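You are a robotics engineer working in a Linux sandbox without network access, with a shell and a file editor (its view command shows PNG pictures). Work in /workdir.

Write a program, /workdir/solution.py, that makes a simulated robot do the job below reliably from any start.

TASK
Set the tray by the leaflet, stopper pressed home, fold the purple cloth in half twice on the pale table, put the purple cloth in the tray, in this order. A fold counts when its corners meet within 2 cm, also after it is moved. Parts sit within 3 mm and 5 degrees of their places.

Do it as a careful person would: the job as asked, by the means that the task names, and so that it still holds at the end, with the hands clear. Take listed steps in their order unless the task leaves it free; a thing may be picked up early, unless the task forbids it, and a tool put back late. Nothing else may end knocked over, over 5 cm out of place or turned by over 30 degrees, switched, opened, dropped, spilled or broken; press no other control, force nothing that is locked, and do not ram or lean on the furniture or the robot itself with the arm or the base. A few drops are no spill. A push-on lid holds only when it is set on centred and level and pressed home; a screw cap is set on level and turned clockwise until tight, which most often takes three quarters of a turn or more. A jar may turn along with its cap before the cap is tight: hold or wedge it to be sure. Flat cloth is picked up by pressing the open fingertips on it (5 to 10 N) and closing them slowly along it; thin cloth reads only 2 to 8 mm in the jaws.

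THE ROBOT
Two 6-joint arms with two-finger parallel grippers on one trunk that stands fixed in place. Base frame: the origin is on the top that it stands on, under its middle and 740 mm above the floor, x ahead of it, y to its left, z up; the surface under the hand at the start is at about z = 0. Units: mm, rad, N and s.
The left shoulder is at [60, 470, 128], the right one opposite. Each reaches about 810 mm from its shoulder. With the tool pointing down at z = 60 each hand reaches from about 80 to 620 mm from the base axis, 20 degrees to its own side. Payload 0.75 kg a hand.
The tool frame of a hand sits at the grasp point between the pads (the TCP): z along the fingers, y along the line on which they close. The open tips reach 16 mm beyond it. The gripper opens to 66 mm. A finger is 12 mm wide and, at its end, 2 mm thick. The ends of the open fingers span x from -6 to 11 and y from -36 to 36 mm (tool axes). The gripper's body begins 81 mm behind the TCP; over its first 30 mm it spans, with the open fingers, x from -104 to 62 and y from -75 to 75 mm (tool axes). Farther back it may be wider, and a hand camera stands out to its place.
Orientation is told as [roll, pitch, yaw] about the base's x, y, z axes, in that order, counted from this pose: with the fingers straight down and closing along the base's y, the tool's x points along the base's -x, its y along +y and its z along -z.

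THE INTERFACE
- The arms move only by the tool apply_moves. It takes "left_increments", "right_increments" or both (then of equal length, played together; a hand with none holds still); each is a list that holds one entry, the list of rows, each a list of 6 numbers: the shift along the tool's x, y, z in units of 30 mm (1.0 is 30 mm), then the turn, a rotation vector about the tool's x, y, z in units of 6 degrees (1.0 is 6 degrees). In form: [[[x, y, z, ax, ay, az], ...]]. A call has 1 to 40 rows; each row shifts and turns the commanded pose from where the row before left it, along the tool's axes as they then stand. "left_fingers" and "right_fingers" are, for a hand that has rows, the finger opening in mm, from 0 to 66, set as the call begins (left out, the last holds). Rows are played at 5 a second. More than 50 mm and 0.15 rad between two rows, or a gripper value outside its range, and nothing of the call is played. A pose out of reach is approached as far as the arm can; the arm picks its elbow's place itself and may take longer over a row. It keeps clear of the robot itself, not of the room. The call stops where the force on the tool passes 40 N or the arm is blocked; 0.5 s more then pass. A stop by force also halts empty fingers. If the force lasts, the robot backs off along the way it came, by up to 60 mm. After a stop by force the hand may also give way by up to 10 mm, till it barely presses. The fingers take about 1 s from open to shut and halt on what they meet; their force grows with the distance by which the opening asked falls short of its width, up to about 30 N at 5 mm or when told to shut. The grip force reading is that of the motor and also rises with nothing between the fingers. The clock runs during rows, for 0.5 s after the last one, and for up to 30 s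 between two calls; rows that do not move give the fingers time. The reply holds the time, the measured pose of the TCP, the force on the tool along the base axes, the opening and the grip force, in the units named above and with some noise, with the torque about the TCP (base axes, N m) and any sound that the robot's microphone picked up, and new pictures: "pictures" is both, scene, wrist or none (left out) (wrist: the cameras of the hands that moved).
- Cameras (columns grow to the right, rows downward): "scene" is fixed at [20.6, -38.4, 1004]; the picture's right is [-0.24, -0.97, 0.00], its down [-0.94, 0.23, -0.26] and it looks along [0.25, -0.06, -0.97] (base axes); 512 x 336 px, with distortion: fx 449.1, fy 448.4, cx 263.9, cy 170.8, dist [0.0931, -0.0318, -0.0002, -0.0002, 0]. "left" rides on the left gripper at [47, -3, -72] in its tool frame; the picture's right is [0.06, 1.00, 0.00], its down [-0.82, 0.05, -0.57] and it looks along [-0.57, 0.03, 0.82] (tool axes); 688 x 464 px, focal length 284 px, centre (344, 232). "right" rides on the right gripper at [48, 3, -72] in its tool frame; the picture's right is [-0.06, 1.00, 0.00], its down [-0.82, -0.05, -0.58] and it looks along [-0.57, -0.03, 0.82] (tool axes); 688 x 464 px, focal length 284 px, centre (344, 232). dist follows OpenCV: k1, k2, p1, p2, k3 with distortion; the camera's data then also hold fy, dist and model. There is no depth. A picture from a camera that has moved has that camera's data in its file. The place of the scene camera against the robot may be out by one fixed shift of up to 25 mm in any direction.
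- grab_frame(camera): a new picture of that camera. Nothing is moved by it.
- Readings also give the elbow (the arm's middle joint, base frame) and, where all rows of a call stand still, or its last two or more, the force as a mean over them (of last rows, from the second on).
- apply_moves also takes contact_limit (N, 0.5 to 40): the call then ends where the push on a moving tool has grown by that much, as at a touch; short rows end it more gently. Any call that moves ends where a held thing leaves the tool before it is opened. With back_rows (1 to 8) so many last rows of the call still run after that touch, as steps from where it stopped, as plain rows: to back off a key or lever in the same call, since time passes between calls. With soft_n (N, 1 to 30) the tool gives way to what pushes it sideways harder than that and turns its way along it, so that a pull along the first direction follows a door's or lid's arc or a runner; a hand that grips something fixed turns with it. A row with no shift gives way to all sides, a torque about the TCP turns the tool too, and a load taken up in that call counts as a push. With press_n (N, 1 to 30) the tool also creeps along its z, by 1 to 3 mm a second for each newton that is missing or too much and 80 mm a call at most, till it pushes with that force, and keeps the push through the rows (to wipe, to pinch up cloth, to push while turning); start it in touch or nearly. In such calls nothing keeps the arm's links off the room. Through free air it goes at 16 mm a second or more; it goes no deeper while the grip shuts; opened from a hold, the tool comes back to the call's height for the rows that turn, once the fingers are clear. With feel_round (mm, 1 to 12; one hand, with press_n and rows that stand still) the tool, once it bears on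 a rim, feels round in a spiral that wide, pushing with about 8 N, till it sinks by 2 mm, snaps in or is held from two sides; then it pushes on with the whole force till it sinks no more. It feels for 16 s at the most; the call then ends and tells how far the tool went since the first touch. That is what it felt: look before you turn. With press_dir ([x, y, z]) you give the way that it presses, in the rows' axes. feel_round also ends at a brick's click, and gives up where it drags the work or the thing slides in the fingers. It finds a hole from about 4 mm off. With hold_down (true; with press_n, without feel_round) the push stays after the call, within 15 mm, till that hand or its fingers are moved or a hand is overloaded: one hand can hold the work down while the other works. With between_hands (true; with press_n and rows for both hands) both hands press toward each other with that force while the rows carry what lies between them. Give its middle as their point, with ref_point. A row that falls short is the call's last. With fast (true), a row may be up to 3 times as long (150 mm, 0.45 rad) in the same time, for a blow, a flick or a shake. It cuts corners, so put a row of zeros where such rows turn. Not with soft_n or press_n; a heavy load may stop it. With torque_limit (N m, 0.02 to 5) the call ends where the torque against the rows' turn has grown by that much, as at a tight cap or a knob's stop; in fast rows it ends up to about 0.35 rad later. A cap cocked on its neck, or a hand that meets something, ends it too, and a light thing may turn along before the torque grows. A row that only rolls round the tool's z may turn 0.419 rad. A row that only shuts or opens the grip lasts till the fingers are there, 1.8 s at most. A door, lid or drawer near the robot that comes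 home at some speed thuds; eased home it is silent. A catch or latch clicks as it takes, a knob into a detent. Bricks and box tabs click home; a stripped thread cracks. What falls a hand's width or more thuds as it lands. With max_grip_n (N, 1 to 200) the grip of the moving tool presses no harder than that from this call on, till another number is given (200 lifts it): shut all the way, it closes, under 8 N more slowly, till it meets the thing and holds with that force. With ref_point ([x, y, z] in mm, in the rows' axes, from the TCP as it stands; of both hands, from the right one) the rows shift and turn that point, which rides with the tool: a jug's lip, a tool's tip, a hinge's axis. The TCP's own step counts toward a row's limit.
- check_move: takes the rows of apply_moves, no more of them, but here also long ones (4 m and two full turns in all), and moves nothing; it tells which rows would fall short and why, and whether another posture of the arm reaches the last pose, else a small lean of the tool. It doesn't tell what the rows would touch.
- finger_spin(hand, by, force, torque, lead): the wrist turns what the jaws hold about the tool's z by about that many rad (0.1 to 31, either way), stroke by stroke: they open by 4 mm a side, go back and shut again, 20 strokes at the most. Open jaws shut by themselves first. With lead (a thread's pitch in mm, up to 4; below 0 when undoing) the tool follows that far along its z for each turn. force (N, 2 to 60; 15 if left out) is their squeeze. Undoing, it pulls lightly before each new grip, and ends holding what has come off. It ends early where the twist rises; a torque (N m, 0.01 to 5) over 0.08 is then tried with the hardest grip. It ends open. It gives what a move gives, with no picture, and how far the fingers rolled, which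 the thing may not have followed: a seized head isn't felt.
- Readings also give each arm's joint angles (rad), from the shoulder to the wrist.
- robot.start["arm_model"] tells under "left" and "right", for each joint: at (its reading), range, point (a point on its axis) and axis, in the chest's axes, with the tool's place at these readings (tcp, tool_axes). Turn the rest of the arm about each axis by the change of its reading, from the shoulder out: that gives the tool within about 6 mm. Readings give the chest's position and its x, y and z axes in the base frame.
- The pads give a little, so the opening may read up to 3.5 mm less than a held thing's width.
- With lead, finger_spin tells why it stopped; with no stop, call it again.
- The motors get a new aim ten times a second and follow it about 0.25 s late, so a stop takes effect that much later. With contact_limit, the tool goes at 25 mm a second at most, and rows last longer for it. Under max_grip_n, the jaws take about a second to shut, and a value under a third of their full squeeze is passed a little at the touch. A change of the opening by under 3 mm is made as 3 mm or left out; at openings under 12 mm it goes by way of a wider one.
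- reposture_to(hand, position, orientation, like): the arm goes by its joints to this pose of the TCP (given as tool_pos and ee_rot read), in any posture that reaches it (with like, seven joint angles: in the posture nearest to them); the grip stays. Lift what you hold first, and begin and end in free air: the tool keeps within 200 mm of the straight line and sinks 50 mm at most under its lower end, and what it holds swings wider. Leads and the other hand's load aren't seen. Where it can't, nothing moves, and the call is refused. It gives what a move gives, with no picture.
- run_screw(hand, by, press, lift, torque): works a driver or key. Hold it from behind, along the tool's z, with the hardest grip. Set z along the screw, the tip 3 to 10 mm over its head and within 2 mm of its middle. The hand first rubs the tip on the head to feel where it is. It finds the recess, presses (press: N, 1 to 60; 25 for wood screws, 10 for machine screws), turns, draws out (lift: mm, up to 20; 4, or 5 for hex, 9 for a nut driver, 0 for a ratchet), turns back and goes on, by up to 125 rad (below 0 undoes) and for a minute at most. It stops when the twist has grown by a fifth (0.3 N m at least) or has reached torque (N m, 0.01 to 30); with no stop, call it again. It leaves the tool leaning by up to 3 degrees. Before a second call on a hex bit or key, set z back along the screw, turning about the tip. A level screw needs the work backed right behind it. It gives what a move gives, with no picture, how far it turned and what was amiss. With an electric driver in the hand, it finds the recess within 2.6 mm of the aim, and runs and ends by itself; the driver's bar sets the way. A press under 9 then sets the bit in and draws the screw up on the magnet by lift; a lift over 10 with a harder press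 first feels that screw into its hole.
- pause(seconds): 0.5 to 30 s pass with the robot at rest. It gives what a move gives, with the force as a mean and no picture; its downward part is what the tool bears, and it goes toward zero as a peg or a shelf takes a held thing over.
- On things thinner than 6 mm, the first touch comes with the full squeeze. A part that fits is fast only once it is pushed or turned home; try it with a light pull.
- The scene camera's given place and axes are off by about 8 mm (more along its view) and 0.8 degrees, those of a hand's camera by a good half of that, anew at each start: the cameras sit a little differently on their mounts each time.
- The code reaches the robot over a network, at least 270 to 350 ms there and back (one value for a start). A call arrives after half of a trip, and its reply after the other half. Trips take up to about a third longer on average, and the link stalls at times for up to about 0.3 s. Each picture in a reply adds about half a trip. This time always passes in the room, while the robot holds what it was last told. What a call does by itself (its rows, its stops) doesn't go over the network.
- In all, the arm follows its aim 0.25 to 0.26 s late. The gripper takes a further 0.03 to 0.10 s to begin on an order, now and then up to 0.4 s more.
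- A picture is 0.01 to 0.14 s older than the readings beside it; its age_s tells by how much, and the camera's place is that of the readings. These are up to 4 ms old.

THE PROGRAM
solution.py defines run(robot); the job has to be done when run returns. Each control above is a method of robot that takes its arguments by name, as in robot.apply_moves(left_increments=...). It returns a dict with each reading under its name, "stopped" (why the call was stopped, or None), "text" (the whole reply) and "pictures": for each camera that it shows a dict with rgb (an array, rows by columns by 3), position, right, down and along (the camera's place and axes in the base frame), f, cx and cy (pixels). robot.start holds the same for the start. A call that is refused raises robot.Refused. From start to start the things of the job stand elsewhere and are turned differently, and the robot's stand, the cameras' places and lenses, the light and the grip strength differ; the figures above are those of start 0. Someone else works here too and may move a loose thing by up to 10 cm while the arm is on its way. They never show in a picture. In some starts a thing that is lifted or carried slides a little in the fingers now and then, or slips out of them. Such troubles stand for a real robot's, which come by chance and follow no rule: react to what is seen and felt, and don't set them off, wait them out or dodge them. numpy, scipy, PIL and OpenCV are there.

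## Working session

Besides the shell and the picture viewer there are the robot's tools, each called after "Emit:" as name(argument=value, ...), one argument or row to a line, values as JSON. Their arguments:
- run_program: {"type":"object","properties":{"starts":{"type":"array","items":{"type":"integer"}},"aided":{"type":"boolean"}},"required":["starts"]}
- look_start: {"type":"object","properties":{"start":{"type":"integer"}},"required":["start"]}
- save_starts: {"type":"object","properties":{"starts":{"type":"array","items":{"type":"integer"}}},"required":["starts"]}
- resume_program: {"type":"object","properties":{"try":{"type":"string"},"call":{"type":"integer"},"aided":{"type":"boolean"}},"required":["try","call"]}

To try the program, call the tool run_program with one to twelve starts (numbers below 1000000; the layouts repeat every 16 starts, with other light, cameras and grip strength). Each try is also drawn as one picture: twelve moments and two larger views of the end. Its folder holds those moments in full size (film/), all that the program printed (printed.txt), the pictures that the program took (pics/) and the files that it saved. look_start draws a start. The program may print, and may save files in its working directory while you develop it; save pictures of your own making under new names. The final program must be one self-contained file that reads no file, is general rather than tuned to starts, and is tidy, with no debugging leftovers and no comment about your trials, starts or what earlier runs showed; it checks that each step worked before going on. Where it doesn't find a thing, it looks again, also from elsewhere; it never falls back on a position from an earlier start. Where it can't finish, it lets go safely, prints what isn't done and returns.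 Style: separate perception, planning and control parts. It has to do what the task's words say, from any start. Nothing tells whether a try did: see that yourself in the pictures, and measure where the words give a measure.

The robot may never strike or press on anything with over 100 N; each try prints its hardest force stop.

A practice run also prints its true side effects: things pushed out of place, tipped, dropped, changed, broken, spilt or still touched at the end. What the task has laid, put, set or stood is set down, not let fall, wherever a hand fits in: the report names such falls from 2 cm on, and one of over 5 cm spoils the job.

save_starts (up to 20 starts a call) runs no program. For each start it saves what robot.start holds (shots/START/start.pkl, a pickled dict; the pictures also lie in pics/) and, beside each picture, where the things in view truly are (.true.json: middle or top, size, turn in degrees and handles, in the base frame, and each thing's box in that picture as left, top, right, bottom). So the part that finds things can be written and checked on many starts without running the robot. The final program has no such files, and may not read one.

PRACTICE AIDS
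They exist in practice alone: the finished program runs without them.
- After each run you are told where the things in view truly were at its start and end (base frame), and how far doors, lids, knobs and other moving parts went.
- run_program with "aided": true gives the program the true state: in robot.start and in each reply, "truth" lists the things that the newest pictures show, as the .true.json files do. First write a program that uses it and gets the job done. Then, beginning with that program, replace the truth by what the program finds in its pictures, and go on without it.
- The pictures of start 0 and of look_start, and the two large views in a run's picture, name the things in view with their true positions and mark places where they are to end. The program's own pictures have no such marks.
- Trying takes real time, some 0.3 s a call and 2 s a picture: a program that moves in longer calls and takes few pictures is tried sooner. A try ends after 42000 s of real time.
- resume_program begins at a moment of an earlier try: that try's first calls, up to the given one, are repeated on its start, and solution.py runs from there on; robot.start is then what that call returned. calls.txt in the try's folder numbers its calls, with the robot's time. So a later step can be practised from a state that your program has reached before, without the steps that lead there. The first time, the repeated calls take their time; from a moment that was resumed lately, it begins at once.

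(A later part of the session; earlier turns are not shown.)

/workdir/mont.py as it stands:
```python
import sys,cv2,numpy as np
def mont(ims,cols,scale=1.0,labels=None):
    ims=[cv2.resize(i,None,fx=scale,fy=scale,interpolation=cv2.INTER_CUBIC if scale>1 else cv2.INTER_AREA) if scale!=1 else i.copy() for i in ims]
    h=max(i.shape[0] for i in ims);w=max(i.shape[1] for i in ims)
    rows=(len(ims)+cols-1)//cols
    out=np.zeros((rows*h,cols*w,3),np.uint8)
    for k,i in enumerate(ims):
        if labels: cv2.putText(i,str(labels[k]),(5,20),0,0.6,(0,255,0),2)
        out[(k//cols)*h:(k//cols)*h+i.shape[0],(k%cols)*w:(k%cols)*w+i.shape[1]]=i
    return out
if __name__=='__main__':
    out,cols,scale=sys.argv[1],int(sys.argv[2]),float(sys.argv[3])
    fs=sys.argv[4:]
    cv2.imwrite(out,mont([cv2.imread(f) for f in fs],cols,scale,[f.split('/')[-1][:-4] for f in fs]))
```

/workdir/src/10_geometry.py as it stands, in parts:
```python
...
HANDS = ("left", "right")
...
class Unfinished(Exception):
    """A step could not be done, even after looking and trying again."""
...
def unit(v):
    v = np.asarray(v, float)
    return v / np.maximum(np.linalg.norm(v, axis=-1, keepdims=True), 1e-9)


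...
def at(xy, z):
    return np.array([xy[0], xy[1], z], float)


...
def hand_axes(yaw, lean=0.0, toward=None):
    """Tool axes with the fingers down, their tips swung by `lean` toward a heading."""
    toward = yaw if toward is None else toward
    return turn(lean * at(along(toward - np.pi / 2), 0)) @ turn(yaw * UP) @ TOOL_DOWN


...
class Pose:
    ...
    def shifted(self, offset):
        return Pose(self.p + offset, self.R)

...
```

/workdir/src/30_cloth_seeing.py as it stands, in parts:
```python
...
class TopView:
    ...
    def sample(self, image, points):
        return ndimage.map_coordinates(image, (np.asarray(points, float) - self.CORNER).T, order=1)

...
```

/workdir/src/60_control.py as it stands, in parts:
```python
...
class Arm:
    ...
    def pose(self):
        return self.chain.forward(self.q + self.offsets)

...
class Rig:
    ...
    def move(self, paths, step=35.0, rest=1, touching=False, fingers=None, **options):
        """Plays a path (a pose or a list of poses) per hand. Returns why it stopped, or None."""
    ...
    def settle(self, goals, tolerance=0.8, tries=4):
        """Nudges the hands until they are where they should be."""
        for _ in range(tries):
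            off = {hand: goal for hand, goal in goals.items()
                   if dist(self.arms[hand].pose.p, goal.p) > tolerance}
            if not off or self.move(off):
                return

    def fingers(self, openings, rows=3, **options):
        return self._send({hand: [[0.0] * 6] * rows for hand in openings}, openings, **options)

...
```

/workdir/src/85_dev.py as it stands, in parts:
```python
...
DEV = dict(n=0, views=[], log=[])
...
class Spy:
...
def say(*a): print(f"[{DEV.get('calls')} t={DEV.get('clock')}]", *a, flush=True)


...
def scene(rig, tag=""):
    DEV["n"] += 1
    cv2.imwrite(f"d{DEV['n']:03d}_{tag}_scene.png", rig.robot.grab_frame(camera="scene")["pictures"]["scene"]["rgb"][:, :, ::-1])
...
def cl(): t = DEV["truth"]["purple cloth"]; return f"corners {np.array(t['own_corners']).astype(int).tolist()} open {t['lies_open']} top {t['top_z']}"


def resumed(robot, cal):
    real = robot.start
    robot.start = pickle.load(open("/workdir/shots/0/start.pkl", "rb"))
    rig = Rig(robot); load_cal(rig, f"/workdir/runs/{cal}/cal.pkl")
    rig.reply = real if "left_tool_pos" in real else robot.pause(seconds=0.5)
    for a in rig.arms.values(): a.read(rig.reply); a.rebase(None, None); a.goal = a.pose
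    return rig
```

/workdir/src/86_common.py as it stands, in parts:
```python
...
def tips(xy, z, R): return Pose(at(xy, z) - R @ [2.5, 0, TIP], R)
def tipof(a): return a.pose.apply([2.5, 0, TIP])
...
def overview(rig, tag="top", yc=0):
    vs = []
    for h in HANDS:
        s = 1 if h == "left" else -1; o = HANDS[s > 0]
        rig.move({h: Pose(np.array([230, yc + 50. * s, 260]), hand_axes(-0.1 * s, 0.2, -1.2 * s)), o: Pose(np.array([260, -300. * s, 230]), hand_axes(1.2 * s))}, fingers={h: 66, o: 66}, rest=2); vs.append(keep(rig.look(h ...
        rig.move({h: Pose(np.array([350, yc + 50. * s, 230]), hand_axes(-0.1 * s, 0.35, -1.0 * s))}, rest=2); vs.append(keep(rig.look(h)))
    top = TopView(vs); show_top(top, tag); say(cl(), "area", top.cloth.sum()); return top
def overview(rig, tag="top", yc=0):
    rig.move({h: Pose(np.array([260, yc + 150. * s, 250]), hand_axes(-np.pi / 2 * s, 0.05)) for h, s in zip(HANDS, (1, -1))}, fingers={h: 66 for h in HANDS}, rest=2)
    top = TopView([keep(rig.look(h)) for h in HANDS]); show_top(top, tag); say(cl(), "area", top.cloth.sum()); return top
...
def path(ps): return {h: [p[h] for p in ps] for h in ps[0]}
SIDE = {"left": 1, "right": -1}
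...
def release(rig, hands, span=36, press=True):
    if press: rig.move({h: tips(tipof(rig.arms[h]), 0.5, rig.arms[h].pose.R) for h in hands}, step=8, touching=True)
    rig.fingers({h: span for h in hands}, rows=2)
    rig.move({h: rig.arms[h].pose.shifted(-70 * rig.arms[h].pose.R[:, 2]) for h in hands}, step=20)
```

```bash
cd /workdir && cat src/85_dev.py src/86_common.py dev/lib.py build.sh last.sh; cat dev/e8.py
```

```text
import pickle, os, time
DEV = dict(n=0, views=[], log=[])
def keep(view, tag=""):
    DEV["n"] += 1
    name = f"d{DEV['n']:03d}_{tag}_{view.hand}"
    cv2.imwrite(name + ".png", view.rgb[:, :, ::-1])
    d = dict(view.__dict__); d.pop("rgb"); d["camera"] = (view.camera.p, view.camera.R); d["tool"] = (view.tool.p, view.tool.R)
    d["name"] = name; d["truth"] = DEV.get("truth"); d["clock"] = DEV.get("clock")
    DEV["views"].append(d)
    pickle.dump(DEV["views"], open("views.pkl", "wb"))
    return view
class Spy:
    def __init__(s, robot): s.r = robot; s.start = robot.start; s.Refused = robot.Refused; s.note(robot.start); s.n = 0
    def note(s, r):
        if r.get("truth"): DEV["truth"] = {**(DEV.get("truth") or {}), **{t["name"]: t for t in r["truth"]}}
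        if "clock" in r: DEV["clock"] = r["clock"]
    def __getattr__(s, k):
        f = getattr(s.r, k)
        def g(*a, **kw):
            r = f(*a, **kw); s.note(r); DEV["log"].append((k, kw, {a_: b for a_, b in r.items() if a_ not in ("pictures", "text")})); s.n += 1; DEV["calls"] = s.n
            if r.get("stopped") or "out of reach" in r["text"]: print("  [stop]", s.n, r.get("stopped"), [l for l in r["text"].split("\n") if "out of reach" in l])
            for l in r["text"].split("\n"):
                if "sound" in l or "heard" in l: print("  [snd]", s.n, l)
            return r
        return g
np.set_printoptions(precision=1, suppress=True, linewidth=200)
def say(*a): print(f"[{DEV.get('calls')} t={DEV.get('clock')}]", *a, flush=True)


def dump(): pickle.dump(DEV["log"], open("log.pkl", "wb"))
def save_cal(rig, name): pickle.dump({h: (a.offsets, a.mount.p, a.mount.R, a.nominal_mount.p, a.nominal_mount.R) for h, a in rig.arms.items()}, open(name, "wb"))
def load_cal(rig, name):
    for h, (o, p, R, p0, R0) in pickle.load(open(name, "rb")).items(): rig.arms[h].offsets, rig.arms[h].mount = o, Pose(p, R)
def scene(rig, tag=""):
    DEV["n"] += 1
    cv2.imwrite(f"d{DEV['n']:03d}_{tag}_scene.png", rig.robot.grab_frame(camera="scene")["pictures"]["scene"]["rgb"][:, :, ::-1])
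def corners(): return np.array(DEV["truth"]["purple cloth"]["own_corners"])
def cl(): t = DEV["truth"]["purple cloth"]; return f"corners {np.array(t['own_corners']).astype(int).tolist()} open {t['lies_open']} top {t['top_z']}"


def resumed(robot, cal):
    real = robot.start
    robot.start = pickle.load(open("/workdir/shots/0/start.pkl", "rb"))
    rig = Rig(robot); load_cal(rig, f"/workdir/runs/{cal}/cal.pkl")
    rig.reply = real if "left_tool_pos" in real else robot.pause(seconds=0.5)
    for a in rig.arms.values(): a.read(rig.reply); a.rebase(None, None); a.goal = a.pose
    return rig
SURVEY = [  # x, y toward own side, z, yaw toward own side, lean, lean heading
    (270, 230, 230, 0.0, 0.0, 0), (240, 140, 190, -0.9, 0.25, -0.5), (340, 320, 170, -1.2, 0.2, -1.2),
    (300, 250, 150, 0.3, 0.25, 0.0), (330, 200, 240, -1.5, 0.0, 0), (220, 170, 250, -0.3, 0.3, 0.6), (340, 190, 150, 0.6, -0.15, 0.2), (250, 320, 240, -0.6, -0.2, -0.8)]
def calibrate(rig):
    views = []
    for x, y, z, yaw, lean, tw in SURVEY:
        g = {h: Pose(np.array([x, s * y - 30., z]), hand_axes(s * yaw, lean, s * tw)) for h, s in zip(HANDS, (1, -1))}
        rig.move(g, pictures="wrist")
        views += [keep(rig.arms[h].view(rig.reply["pictures"][h]), "survey") for h in HANDS]
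    cal = Calibration(views, {h: a.chain for h, a in rig.arms.items()}, {h: a.nominal_mount for h, a in rig.arms.items()})
    print(cal.solve(), len(cal.points), len(cal.view_of))
    sc = np.array([57.3] * 6 + [1] * 3 + [57.3] * 3)
    with np.printoptions(precision=2): print(cal.unknowns[:24].reshape(2, 12) * sc)
    for h, a in rig.arms.items(): a.offsets, a.mount = cal.result(h)
    save_cal(rig, "cal.pkl")
def pinch(rig, spec, opening=35, z=60, depth=-2.5, slow=False, pics=False):
    """spec: hand -> (xy, yaw)"""
    P = lambda zz: {h: tips(xy, zz, reach(rig.arms[h], xy, 60, yaw).R) for h, (xy, yaw) in spec.items()}
    rig.move(P(z + 20), fingers={h: opening for h in spec})
    rig.move(P(25)); rig.settle(P(25), 1.5, 1)
    rig.move(P(depth), step=10, rest=2, touching=True)
    say("down", [(tipof(rig.arms[h]), rig.arms[h].force) for h in spec])
    if pics: [keep(rig.look(h), "down") for h in spec]
    rig.fingers({h: 0 for h in spec}, rows=2)
    say("shut", [(tipof(rig.arms[h]), rig.arms[h].opening, rig.arms[h].grip) for h in spec])
    if pics: [keep(rig.look(h), "shut") for h in spec]
def let_go(rig, hands, opening=30, up=70):
    rig.fingers({h: opening for h in hands})
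    rig.move({h: rig.arms[h].pose.shifted([0, 0, up]) for h in hands})
def look_down(rig, hands=HANDS, at_x=170):
    vs = []
    for h in hands:
        s = 1 if h == "left" else -1
        rig.move({h: Pose(np.array([at_x + 30, 60. * s, 270]), hand_axes(-0.2 * s))}, fingers={h: 66}, rest=3); vs.append(keep(rig.look(h)))
        rig.move({h: Pose(np.array([260, 230. * s, 230]), hand_axes(-1.2 * s))}); vs.append(keep(rig.look(h)))
    topview(vs); say(cl())
def topview(views, z=2.0, box=(40, 540, -330, 330)):
    xs, ys = np.arange(box[1], box[0], -1.0), np.arange(box[3], box[2], -1.0)
    P = np.stack([*np.meshgrid(xs, ys, indexing="ij"), np.full((len(xs), len(ys)), z)], -1)
    out = np.zeros(P.shape, np.uint8); best = np.zeros(P.shape[:2])
    for v in views:
        uv = v.project(P).astype(np.float32)
        im = cv2.remap(v.rgb, uv[..., 0], uv[..., 1], cv2.INTER_LINEAR)
        ok = cv2.remap(v.clear_of_fingers().astype(np.uint8), uv[..., 0], uv[..., 1], cv2.INTER_NEAREST) > 0
        w = ok * (v.camera.p[2] / np.linalg.norm(P - v.camera.p, axis=-1))
        out[w > best] = im[w > best]; best = np.maximum(best, w)
    out = out[:, :, ::-1].copy()
    if DEV.get("truth"):
        for k, c in enumerate(corners()): cv2.putText(out, str(k), (int(box[3] - c[1]) - 4, int(box[1] - c[0]) + 4), 0, .45, (0, 255, 0), 1)
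    for x in range(100, 600, 100): cv2.putText(out, str(x), (0, box[1] - x + 4), 0, .35, (0, 255, 255), 1)
    for y in range(-300, 400, 100): cv2.putText(out, str(y), (box[3] - y - 12, 10), 0, .35, (0, 255, 255), 1)
    DEV["n"] += 1; cv2.imwrite(f"d{DEV['n']:03d}_top.png", out)
def tips(xy, z, R): return Pose(at(xy, z) - R @ [2.5, 0, TIP], R)
def tipof(a): return a.pose.apply([2.5, 0, TIP])
def reach(a, xy, z, yaw):
    for lean in np.arange(0, 1.4, 0.05):
        p = tips(xy, z, hand_axes(yaw, lean, a.bearing(xy)))
        if a.margin(p) > 0.1: return p
    raise Unfinished("reach %s %s" % (xy, z))
def show_top(top, tag="top", marks=(), box=(40, 560, -420, 330)):
    im = top.rgb[:, :, ::-1].copy()
    for p in (top.outline - top.CORNER).astype(int): im[p[0], p[1]] = (0, 255, 255)
    x0, x1, y0, y1 = box
    im = np.ascontiguousarray(im[x0:x1, int(y0 - top.CORNER[1]):int(y1 - top.CORNER[1])][::-1, ::-1])
    px = lambda c: (int(y1 - 1 - c[1]), int(x1 - 1 - c[0]))
    if DEV.get("truth") and "purple cloth" in DEV["truth"]:
        for k, c in enumerate(corners()):
            cv2.circle(im, px(c), 2, (0, 255, 0), -1); cv2.putText(im, f"{k}", px(c + [3, -3, 0]), 0, .45, (0, 255, 0), 1)
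    for m in marks: cv2.drawMarker(im, px(m), (0, 0, 255), cv2.MARKER_TILTED_CROSS, 8)
    for x in range(100, 600, 100): cv2.putText(im, str(x), (0, x1 - x + 4), 0, .35, (0, 255, 255), 1)
    for y in range(-400, 400, 100): cv2.putText(im, str(y), (y1 - y - 12, 10), 0, .35, (0, 255, 255), 1)
    DEV["n"] += 1; cv2.imwrite(f"d{DEV['n']:03d}_{tag}.png", im)

def overview(rig, tag="top", yc=0):
    vs = []
    for h in HANDS:
        s = 1 if h == "left" else -1; o = HANDS[s > 0]
        rig.move({h: Pose(np.array([230, yc + 50. * s, 260]), hand_axes(-0.1 * s, 0.2, -1.2 * s)), o: Pose(np.array([260, -300. * s, 230]), hand_axes(1.2 * s))}, fingers={h: 66, o: 66}, rest=2); vs.append(keep(rig.look(h)))
        rig.move({h: Pose(np.array([350, yc + 50. * s, 230]), hand_axes(-0.1 * s, 0.35, -1.0 * s))}, rest=2); vs.append(keep(rig.look(h)))
    top = TopView(vs); show_top(top, tag); say(cl(), "area", top.cloth.sum()); return top
def overview(rig, tag="top", yc=0):
    rig.move({h: Pose(np.array([260, yc + 150. * s, 250]), hand_axes(-np.pi / 2 * s, 0.05)) for h, s in zip(HANDS, (1, -1))}, fingers={h: 66 for h in HANDS}, rest=2)
    top = TopView([keep(rig.look(h)) for h in HANDS]); show_top(top, tag); say(cl(), "area", top.cloth.sum()); return top
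def pinch2(rig, spec, opening=26, depth=-1.5, rows=2):
    P = lambda zz: {h: tips(xy, zz, R) for h, (xy, R) in spec.items()}
    rig.move(P(70), fingers={h: opening for h in spec})
    rig.move(P(22)); rig.settle(P(22), 1.0, 2)
    rig.move(P(depth), step=10, rest=2, touching=True)
    say("down", [(tipof(rig.arms[h]) - at(spec[h][0], 0), rig.arms[h].force[2]) for h in spec])
    rig.fingers({h: 0 for h in spec}, rows=rows)
    say("shut", [(rig.arms[h].opening, rig.arms[h].grip) for h in spec])
def fold_path(a, b, Ra, Rb, end_z, n=8):
    L = dist(a, b); sw = turn_vector(Rb @ Ra.T); out = []
    for t in np.linspace(0, 1, n + 1)[1:]:
        z = L / 2 * (0.55 * (1 - abs(2 * t - 1)) + 0.33 * np.sin(np.pi * t)) + end_z * t
        out.append(tips(a + t * (b - a), z, turn(sw * t) @ Ra))
    return out

def overview(rig, tag="top", yc=0, xc=280):
    vs = []
    for x in (xc - 70, xc + 60):
        rig.move({h: Pose(np.array([x, yc + 150. * s, 245]), hand_axes(-np.pi / 2 * s, 0.08)) for h, s in zip(HANDS, (1, -1))}, fingers={h: 66 for h in HANDS}, rest=2)
        vs += [keep(rig.look(h)) for h in HANDS]
    top = TopView(vs); show_top(top, tag); say(cl(), "area", top.cloth.sum()); return top
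def pinch2(rig, spec, opening=36, rows=2):
    P = lambda zz: {h: tips(xy, zz[h] if isinstance(zz, dict) else zz, R) for h, (xy, R) in spec.items()}
    rig.move(P(70), fingers={h: opening for h in spec})
    rig.move(P(22)); rig.settle(P(22), 1.0, 2)
    depth = {h: -1.5 for h in spec}
    for k in range(3):
        rig.move(P(depth), step=10, rest=2, touching=True)
        z = {h: tipof(rig.arms[h])[2] for h in spec}
        say("down", [(tipof(rig.arms[h]) - at(spec[h][0], 0), round(rig.arms[h].force[2])) for h in spec])
        if all(z[h] - depth[h] > 2.3 for h in spec): break
        depth = {h: min(depth[h], z[h] - 3.5) for h in spec}
    rig.fingers({h: 0 for h in spec}, rows=rows)
    say("shut", [(rig.arms[h].opening, rig.arms[h].grip) for h in spec])
    if any(rig.arms[h].opening < 0.8 for h in spec): raise Unfinished("missed")
def path(ps): return {h: [p[h] for p in ps] for h in ps[0]}
SIDE = {"left": 1, "right": -1}
def near_tip(top, guess, outward, radius=45):
    pts = top.outline[np.linalg.norm(top.outline - guess, axis=1) < radius]
    r = pts @ unit(outward); return pts[r > r.max() - 1].mean(0)
def pinch_corner(rig, h, guess, outward, yaw, lean=0.0, margin=5, spans=(36, 40, 46, 46), least=0.8, hover=105):
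    A = rig.arms[h]; R = hand_axes(yaw, lean)
    for span in spans:
        rig.move({h: tips(guess + (0 if lean > 0.3 else 20) * along(yaw) * (np.dot(along(yaw), outward) > 0) - hover * np.tan(lean) * 0.6 * along(yaw), hover, R)}, fingers={h: 60})
        top = TopView([keep(rig.look(h), "hover")]); guess = near_tip(top, guess, outward); xy = top.pinch_spot(guess, yaw, span, margin)
        show_top(top, "aim", [guess, xy], box=(max(0, int(guess[0]) - 90), int(guess[0]) + 90, int(guess[1]) - 90, int(guess[1]) + 90))
        P = lambda z: {h: tips(xy, z, R)}
        rig.move(P(22), fingers={h: span}); rig.settle(P(22), 1.0, 2); depth = -1.0
        for k in range(3):
            rig.move(P(depth), step=10, rest=1, touching=True); z = tipof(A)[2]
            if z - depth > 2.0: break
            depth = z - 3.2
        f = A.force[2]; t0 = DEV["clock"]; rig.fingers({h: 0}, rows=2); first = (round(DEV["clock"] - t0, 1), A.opening, A.grip)
        if A.opening > 3 and A.grip < 10: rig.move(P(z + 0.5), rest=4, touching=True, fingers={h: 0}); first += (A.opening, A.grip)
        rig.move(P(10), step=8, rest=2)
        say("pinch", h, span, xy - guess, f"z={z:.1f} f={f:.0f}", first, "up", A.opening, A.grip)
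        if A.opening >= least: return guess, xy
        rig.fingers({h: span})
    raise Unfinished("missed")
def release(rig, hands, span=36, press=True):
    if press: rig.move({h: tips(tipof(rig.arms[h]), 0.5, rig.arms[h].pose.R) for h in hands}, step=8, touching=True)
    rig.fingers({h: span for h in hands}, rows=2)
    rig.move({h: rig.arms[h].pose.shifted(-70 * rig.arms[h].pose.R[:, 2]) for h in hands}, step=20)
import glob, pickle, sys
exec("".join(open(f).read() for f in sorted(glob.glob('/workdir/src/[0-8]*.py'))))
def load_views(run):
    out = []
    for d in pickle.load(open(f'/workdir/runs/{run}/views.pkl', 'rb')):
        v = View(d['hand'], cv2.imread(f"/workdir/runs/{run}/{d['name']}.png")[:, :, ::-1].copy(), d['f'], d['centre'], Pose(*d['camera']), Pose(*d['tool']), d['q'], d['opening'])
        v.name, v.truth, v.clock = d['name'], d['truth'], d['clock']; out.append(v)
    return out
def circle3(c, r, z, n=40): return np.array([[c[0] + r * np.cos(a), c[1] + r * np.sin(a), z] for a in np.linspace(0, 6.283, n)])
def rect3(t, z, key='centre'):
    a = np.radians(t['yaw']); u, w = along(a) * t['size'][0] / 2, along(a + np.pi / 2) * t['size'][1] / 2; c = np.array(t[key][:2])
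    return np.array([at(c + i * u + j * w, z) for i, j in ((1, 1), (1, -1), (-1, -1), (-1, 1), (1, 1))])
def draw(v, curves, S=2, gamma=0.8, colour=(0, 255, 0)):
    im = (255 * (cv2.resize(v.rgb[:, :, ::-1], None, fx=S, fy=S, interpolation=cv2.INTER_CUBIC) / 255.) ** gamma).astype(np.uint8)
    for c in curves:
        p = (v.project(c) + .5) * S - .5
        if len(p) == 1: cv2.circle(im, tuple(np.round(p[0]).astype(int)), 2, colour, -1)
        else: cv2.polylines(im, [np.round(p * 16).astype(np.int32)], False, colour, 1, cv2.LINE_AA, 4)
    return im
#!/bin/sh
# usage: build.sh dev/main.py  (dev build)
cd /workdir; cat src/[0-8]*.py "$1" > solution.py; python3 -m py_compile solution.py
#!/bin/sh
ls -dt /workdir/runs/*/ | head -1 | sed 's/\/$//'
def run(robot):
    robot = Spy(robot); rig = resumed(robot, "005_start11"); L, Rr = rig.arms["left"], rig.arms["right"]
    yc = 5; top = overview(rig, yc=yc)
    for h, s in SIDE.items():
        c = top.tip((-1, s)); pinch_corner(rig, h, c, np.array([-1, s]), -s * np.pi / 4)
    w = 122
    def both(x, z, lean=0): return {h: tips((x, yc + s * w), z, hand_axes(-s * np.pi / 4, lean, -s * 0.9)) for h, s in SIDE.items()}
    stop = rig.move(path([both(260, 150), both(400, 315, 0.7)]), rest=4); say(cl(), L.opening, Rr.opening); scene(rig)
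    if stop: return
    rig.move(path([both(450, 290, 0.8), both(440, 270, 0.7), both(310, 135, 0.2), both(190, 15), both(155, 8)]), step=22); say(cl()); scene(rig)
    release(rig, HANDS); top = overview(rig, yc=yc)
    # fold 1
    t = {h: top.tip((-1, s)) for h, s in SIDE.items()}; a, b = {}, {}
    for h, s in SIDE.items():
        c, a[h] = pinch_corner(rig, h, top.tip((1, s)), np.array([1, s]), 0, 0.1); b[h] = t[h] + (a[h] - c) * [-1, 1] + [0, -s * 0]
    say(a, t, b)
    rig.move({h: fold_path(a[h], b[h], hand_axes(0, 0.1), hand_axes(0, 0.3), 8) for h in HANDS}, step=22); say(cl()); scene(rig)
    release(rig, HANDS); overview(rig, yc=yc)
```

```bash
cd /workdir && ls shots/0 shots/0/pics && cat shots/0/pics/*scene.true.json | head -150; python3 mont.py v/a.png 4 0.75 shots/{0,1,2,3,4,5,6,7,8,9,10,11,12,13,14,15}/pics/*_scene.png
```

```text
shots/0:
pics
start.pkl

shots/0/pics:
000_left.json
000_left.png
000_left.true.json
000_right.json
000_right.png
000_right.true.json
000_scene.json
000_scene.png
000_scene.true.json
{"time_s": 0.0, "things": [{"name": "compress tray", "centre": [320.0, -365.0, 11.0], "size": [300.0, 210.0, 22.0], "yaw": -94.0, "tilt": 0, "foot_top_z": [0.0, 22.0], "box": [297, 90, 443, 190]}, {"name": "teal flask", "centre": [435.0, 15.0, 36.0], "size": [36.0, 36.0, 72.0], "yaw": 173.0, "tilt": 0, "foot_top_z": [0.0, 72.0], "box": [192, 114, 208, 136]}, {"name": "dipping bowl", "centre": [394.0, 180.0, 25.0], "size": [58.0, 58.0, 42.0], "yaw": 92.0, "tilt": 12, "foot_top_z": [-3.0, 54.0], "box": [121, 147, 147, 169]}, {"name": "cork stopper", "centre": [317.0, 234.0, 21.0], "size": [25.0, 25.0, 22.0], "yaw": -66.0, "tilt": 0, "foot_top_z": [10.0, 33.0], "box": [109, 188, 122, 200]}, {"name": "purple cloth", "centre": [379.0, -25.0, 21.0], "corners":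 [[286.0, 13.0, 11.0], [365.0, -100.0, 5.0], [445.0, -55.0, 3.0], [369.0, 97.0, 2.0]], "top_z": 65.0, "own_corners": [[407.0, 13.0, 3.0], [388.0, -100.0, 1.0], [336.0, 37.0, 21.0], [369.0, 97.0, 2.0]], "lies_open": 0.22, "box": [174, 118, 255, 186]}, {"name": "pale table", "top": [335.0, -60.0, 0.0], "size": [1250.0, 810.0], "yaw": -90.0}, {"name": "tray", "top": [324.0, -320.0, 8.0], "size": [198.0, 198.0], "yaw": -94.0}, {"name": "leaflet", "centre": [593.0, -53.0, 133.0], "size": [420.0, 193.0, 265.0], "yaw": -95.0, "tilt": 0, "foot_top_z": [0.0, 265.0], "box": [92, -3, 304, 103]}, {"name": "small board", "centre": [308.0, 230.0, 10.0], "size": [120.0, 220.0, 20.0], "yaw": -66.0, "tilt": 0, "foot_top_z": [0.0, 20.0], "box": [86, 159, 170, 254]}, {"name": "yellow t-shirt", "centre": [324.0, 445.0, 35.0], "corners": [[231.0, 511.0, 3.0], [295.0, 351.0, 2.0], [412.0, 381.0, 26.0], [353.0, 539.0, 2.0]], "top_z": 122.0, "own_corners": [[263.0, 443.0, 2.0], [320.0, 448.0, 1.0], [357.0, 352.0, 1.0], [280.0, 516.0, 1.0]], "lies_open": 0.19, "neck": [407.0, 431.0, 2.0], "box": [-5, 169, 60, 217]}]}
```

View /workdir/v/a.png

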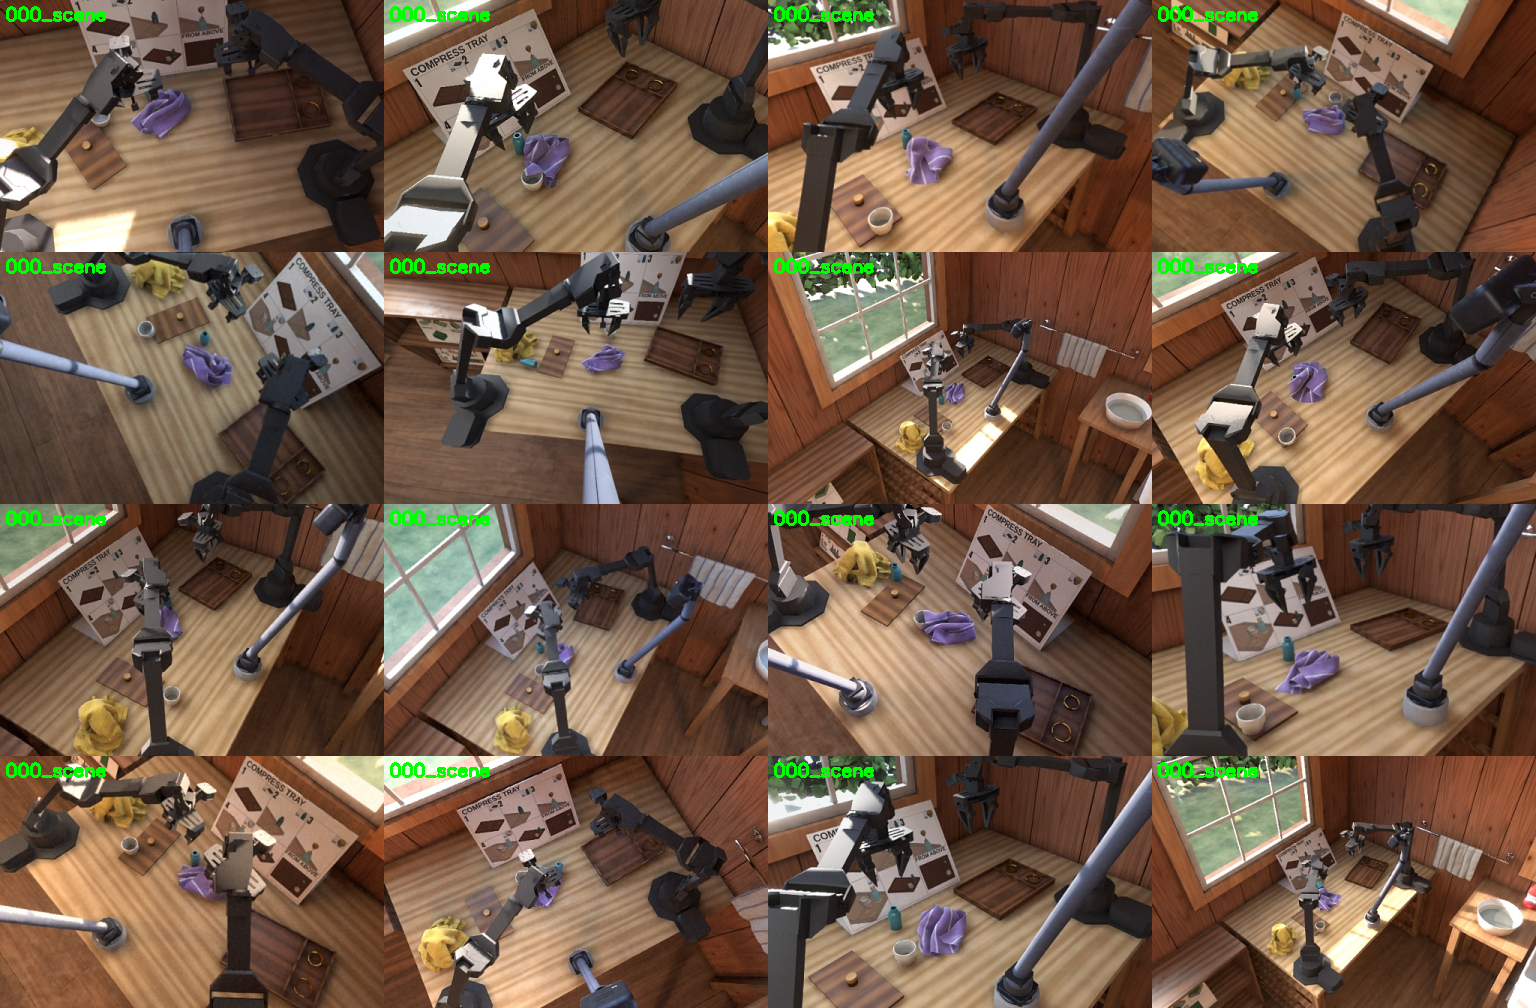

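```bash
cd /workdir && ls runs/ runs/019* runs/013*; cat runs/019*/printed.txt | cut -c1-260; tail -30 runs/019*/calls.txt | cut -c1-160
```

```text
runs/:
002_start0
003_start0
003_start14
003_start3
004_start3
005_start11
006_start11
007_start11
008_start11
009_start11
010_start11
011_start11
012_start11
013_start11
014_start11
015_start11
016_start11
017_start11
018_start11
019_start11

runs/013_start11:
calls.txt
d001__scene.png
d002__left.png
d003__right.png
d004__scene.png
d005__left.png
d006__left.png
d007__right.png
d008__right.png
d009_top.png
film
film.png
pics
printed.txt
solution.py
views.pkl

runs/019_start11:
calls.txt
d001__left.png
d002__right.png
d003__left.png
d004__right.png
d005_top.png
d006_hover_left.png
d007_aim.png
d008_hover_right.png
d009_aim.png
d010_hover_right.png
d011_aim.png
d012__scene.png
d013__scene.png
d014__left.png
d015__right.png
d016__left.png
d017__right.png
d018_top.png
d019_hover_left.png
d020_aim.png
d021_hover_right.png
d022_aim.png
d023__scene.png
d024__left.png
d025__right.png
d026__left.png
d027__right.png
d028_top.png
film
film.png
pics
printed.txt
solution.py
views.pkl
[6 t=171.1] corners [[156, 162, 1], [130, -120, 1], [404, -93, 21], [395, 132, 11]] open 0.77 top 35.0 area 66464
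[16 t=192.7] pinch left 36 [ -1. -27.] z=0.1 f=6 (6.1, 5.3, 3.9, 1.9, 28.8) up 1.9 29.3
[23 t=208.0] pinch right 36 [16. 18.] z=2.4 f=12 (6.0, 0.0, 4.5) up 0.0 0.0
[33 t=227.7] pinch right 40 [21. 24.] z=2.7 f=5 (6.1, 3.8, 6.5, 3.4, 5.4) up 3.4 4.9
[34 t=231.9] corners [[372, 133, 298], [367, -113, 293], [394, -108, 67], [396, 131, 89]] open 0.14 top 338.0 1.9 1.9
[36 t=238.3] corners [[140, 140, 12], [138, -123, 11], [402, -141, 1], [396, 127, 4]] open 0.77 top 30.0
[46 t=250.5] corners [[147, 163, 1], [130, -111, 1], [400, -138, 1], [396, 127, 4]] open 0.83 top 26.0 area 70653
[54 t=270.1] pinch left 36 [ -6. -20.] z=1.3 f=6 (6.1, 2.3, 11.4) up 2.3 11.6
[60 t=285.4] pinch right 36 [-5. 23.] z=3.2 f=13 (6.0, 3.0, 13.0) up 2.3 10.9
[60 t=285.4] {'left': array([406.3, 105.1]), 'right': array([ 411.2, -106.2])} {'left': array([156. , 154.7]), 'right': array([ 138.8, -114.2])} {'left': array([162. , 134.7]), 'right': array([143.8, -91.2])}
[61 t=290.5] corners [[145, 163, 11], [132, -109, 1], [149, -91, 3], [140, 132, 9]] open 0.38 top 27.0
[71 t=303.9] corners [[139, 176, 2], [132, -107, 1], [143, -102, 8], [139, 144, 10]] open 0.37 top 28.0 area 31631
117 247.7 s grab_frame
118 248.2 s grab_frame
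119 250.5 s apply_moves
120 250.8 s grab_frame
121 251.3 s grab_frame
122 255.8 s apply_moves
123 256.2 s grab_frame
124 258.1 s apply_moves
125 259.4 s apply_moves
126 260.7 s apply_moves
127 262.3 s apply_moves
128 268.4 s apply_moves
129 270.1 s apply_moves
130 273.9 s apply_moves
131 274.3 s grab_frame
132 276.2 s apply_moves
133 277.9 s apply_moves
134 283.9 s apply_moves
135 285.4 s apply_moves
136 290.5 s apply_moves
137 290.9 s grab_frame
138 292.5 s apply_moves
139 294.2 s apply_moves
140 296.0 s apply_moves
141 300.7 s apply_moves
142 301.1 s grab_frame
143 301.6 s grab_frame
144 303.9 s apply_moves
145 304.2 s grab_frame
146 304.8 s grab_frame
```

```bash
cd /workdir && python3 mont.py v/a.png 2 1.0 runs/019_start11/d018_top.png runs/019_start11/d028_top.png; sed -n 108,122p runs/019*/calls.txt
```

```text
108 227.7 s apply_moves
109 231.9 s apply_moves
110 232.3 s grab_frame
111 238.3 s apply_moves
112 238.7 s grab_frame
113 240.6 s apply_moves
114 242.6 s apply_moves
115 244.5 s apply_moves
116 247.4 s apply_moves
117 247.7 s grab_frame
118 248.2 s grab_frame
119 250.5 s apply_moves
120 250.8 s grab_frame
121 251.3 s grab_frame
122 255.8 s apply_moves
```

View /workdir/v/a.png

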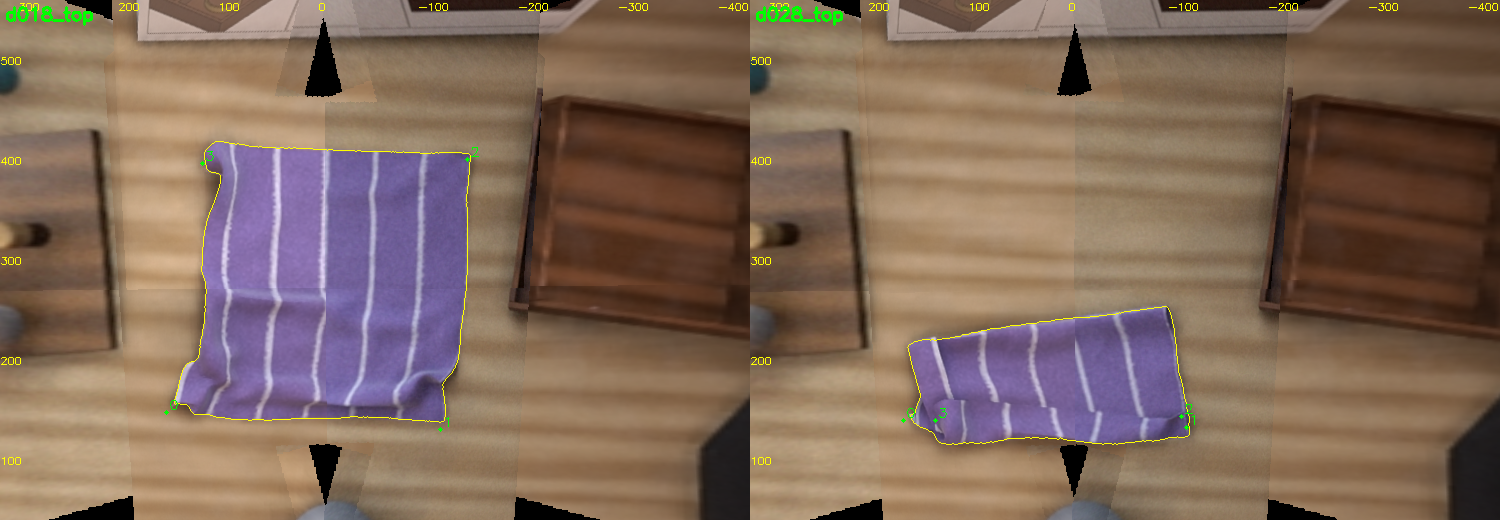

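```bash
cd /workdir && cat >> src/86_common.py <<'EOF'

def down(rig, spec, span, lag=2.0):
    P = lambda z: {h: tips(xy, z[h] if isinstance(z, dict) else z, R) for h, (xy, R) in spec.items()}
    rig.move(P(70), fingers={h: span for h in spec})
    rig.move(P(25)); rig.settle(P(25), 1.0, 2)
    depth = {h: -1.0 for h in spec}
    for k in range(3):
        rig.move(P(depth), step=10, rest=1, touching=True)
        z = {h: tipof(rig.arms[h])[2] for h in spec}
        if all(z[h] - depth[h] > lag for h in spec): break
        depth = {h: min(depth[h], z[h] - lag - 1.2) for h in spec}
    say("down", [(tipof(rig.arms[h]) - at(spec[h][0], 0), round(rig.arms[h].force[2])) for h in spec])
    return depth
def up(rig, hands, by=70): rig.move({h: rig.arms[h].pose.shifted([0, 0, by]) for h in hands}, step=20)
def slide(rig, spec, shift, span=36, step=10):
    depth = down(rig, spec, span, 1.5)
    rig.move({h: tips(np.add(xy, shift[h]), depth[h], R) for h, (xy, R) in spec.items()}, step=step, touching=True)
    say("slid", [(tipof(rig.arms[h]), rig.arms[h].force) for h in spec]); up(rig, spec)
def grab(rig, spec, span=44, tries=3):
    todo = dict(spec)
    for k in range(tries):
        down(rig, todo, span); t0 = DEV["clock"]
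        rig.fingers({h: 0 for h in todo}, rows=2); first = [(rig.arms[h].opening, rig.arms[h].grip) for h in todo]
        rig.move({h: tips(xy, 10, R) for h, (xy, R) in todo.items()}, step=8, rest=4, fingers={h: 0 for h in todo})
        say("grab", round(DEV["clock"] - t0, 1), first, [(h, rig.arms[h].opening, rig.arms[h].grip) for h in todo])
        todo = {h: s for h, s in todo.items() if rig.arms[h].opening < 0.8}; span += 8
        if not todo: return
    raise Unfinished("missed")
def edge_point(top, origin, direction, inset):
    d = unit(direction); s = np.arange(0, 260, 0.5); inside = top.sample(top.cloth.astype(float), np.asarray(origin) + s[:, None] * d) > .5
    return origin + (s[inside].max() - inset) * d
def middle(top): return np.argwhere(top.cloth).mean(0) + top.CORNER
EOF
cat > dev/e11.py <<'EOF'
def run(robot):
    robot = Spy(robot); rig = resumed(robot, "005_start11"); L, Rr = rig.arms["left"], rig.arms["right"]
    top = overview(rig); c = middle(top)
    slide(rig, {h: (edge_point(top, c + [0, s * 100], (-1, 0), 8), hand_axes(0)) for h, s in SIDE.items()}, {h: (-35, 8 * s) for h, s in SIDE.items()})
    top = overview(rig); c = middle(top)
    slide(rig, {"left": (edge_point(top, c, (0, 1), 40), hand_axes(-np.pi / 2))}, {"left": (0, 50)}, span=60)
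    top = overview(rig, yc=30); c = middle(top)
    slide(rig, {"right": (edge_point(top, c, (0, -1), 15), hand_axes(np.pi / 2))}, {"right": (0, -70)}, span=60)
    top = overview(rig); c = middle(top)
    # drape fold 1, hands apart in y
    spec = {h: (edge_point(top, c, (0, s), 9), hand_axes(-s * np.pi / 2)) for h, s in SIDE.items()}
    grab(rig, spec)
    def both(dx, z): return {h: tips(xy + [dx, 0], z, R) for h, (xy, R) in spec.items()}
    rig.move(both(0, 185), step=20, rest=3); say(cl()); scene(rig)
    rig.move(path([both(-50, 180), both(-45, 155), both(90, 20), both(105, 8)]), step=15); say(cl()); scene(rig)
    release(rig, HANDS, 44); top = overview(rig)
EOF
./build.sh dev/e11.py
```

```text
(no output)
```

Emit:
resume_program(
  try="019_start11",
  call=119,
  aided=true,
)

```text
start 11: the program ran to its end; ended at 352 s after 62 calls; force stops 0; side effects: none; picture: runs/020_start11/film.png
truly, at the start (base frame, mm): compress tray middle [328.0, -339.0, 11.0], turned -98.0 degrees; teal flask middle [430.0, 79.0, 36.0], turned -140.0 degrees; dipping bowl middle [225.0, 319.0, 29.0], turned -139.0 degrees; cork stopper middle [318.0, 284.0, 21.0], turned -85.0 degrees; purple cloth middle [321.0, 78.0, 18.0], its own corners [[363.0, 110.0, 1.0], [337.0, -11.0, 1.0], [326.0, 122.0, 30.0], [320.0, 204.0, 3.0]], 24% lying open; pale table top [335.0, -10.0, 0.0], turned -90.0 degrees; tray top [334.0, -294.0, 8.0], turned -98.0 degrees; small board middle [308.0, 284.0, 10.0], turned -85.0 degrees; leaflet middle [611.0, -11.0, 133.0], turned -89.0 degrees; yellow t-shirt middle [323.0, 495.0, 35.0], its own corners (two of the hem, then the upper outer ends) [[262.0, 493.0, 2.0], [320.0, 498.0, 1.0], [357.0, 402.0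, 1.0], [280.0, 566.0, 1.0]], the middle of its top edge [407.0, 481.0, 2.0], 19% lying open
truly, at the end (base frame, mm): compress tray middle [328.0, -339.0, 11.0], turned -98.0 degrees; teal flask middle [475.0, 331.0, 36.0], turned -141.0 degrees; dipping bowl middle [225.0, 319.0, 29.0], turned -139.0 degrees; cork stopper middle [318.0, 284.0, 21.0], turned -85.0 degrees; purple cloth middle [286.0, 0.0, 3.0], its own corners [[244.0, 166.0, 1.0], [203.0, -121.0, 2.0], [222.0, -154.0, 8.0], [215.0, 87.0, 2.0]], 49% lying open; pale table top [335.0, -10.0, 0.0], turned -90.0 degrees; tray top [334.0, -294.0, 8.0], turned -98.0 degrees; small board middle [308.0, 284.0, 10.0], turned -85.0 degrees; leaflet middle [611.0, -11.0, 133.0], turned -89.0 degrees; yellow t-shirt middle [323.0, 495.0, 35.0], its own corners (two of the hem, then the upper outer ends) [[262.0, 493.0, 2.0], [320.0, 498.0, 1.0], [357.0, 402.0, 1.0], [280.0, 566.0, 1.0]], the middle of its top edge [407.0, 481.0, 2.0], 19% lying open
[6 t=255.7] corners [[147, 163, 1], [130, -111, 1], [400, -138, 1], [396, 127, 4]] open 0.83 top 26.0 area 70835
[10 t=265.6] down [(array([ 0.2, -0.8,  0. ]), 8), (array([0.3, 1.9, 2.2]), 10)]
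[11 t=267.5] slid [(array([115.4, 104.4,   0. ]), array([ 1.3, -8.1,  0.1])), (array([ 112.9, -106.3,    2.4]), array([3.1, 7.9, 2.6]))]
[18 t=276.6] corners [[119, 175, 1], [99, -116, 1], [391, -128, 1], [388, 127, 6]] open 0.88 top 25.0 area 76365
[22 t=284.9] down [(array([ 1.3, -1. , -0. ]), 16)]
[23 t=287.2] slid [(array([253.2, 132.8,   0.1]), array([ 2.9, -8.6,  2.2]))]
[30 t=294.5] corners [[127, 218, 1], [97, -67, 1], [385, -86, 1], [391, 156, 8]] open 0.87 top 25.0 area 75444
[35 t=304.0] down [(array([0.5, 0.8, 2.7]), 8)]
[36 t=306.6] slid [(array([ 253.5, -138.9,    2.7]), array([ 3.9,  7.1, -0.3]))]
[43 t=313.9] corners [[127, 163, 1], [95, -124, 1], [385, -154, 1], [394, 92, 8]] open 0.88 top 22.0 area 76680
[47 t=322.0] down [(array([-0.3, -0.7,  0.3]), 10), (array([0.6, 2.1, 2.3]), 16)]
[49 t=330.2] grab 8.2 [(4.6, 6.5), (2.3, 11.7)] [('left', 2.7, 28.9), ('right', 2.3, 11.5)]
[50 t=333.5] corners [[255, 159, 100], [239, -117, 53], [249, -155, 66], [243, 100, 57]] open 0.11 top 201.0
[52 t=339.3] corners [[263, 160, 1], [221, -122, 2], [243, -153, 7], [251, 92, 4]] open 0.42 top 27.0
[62 t=351.1] corners [[244, 166, 1], [203, -121, 2], [222, -154, 8], [215, 87, 2]] open 0.49 top 14.0 area 41578
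```

```bash
cd /workdir && python3 mont.py v/a.png 3 0.8 runs/020_start11/d*_top.png runs/020_start11/d*scene.png
```

```text
(no output)
```

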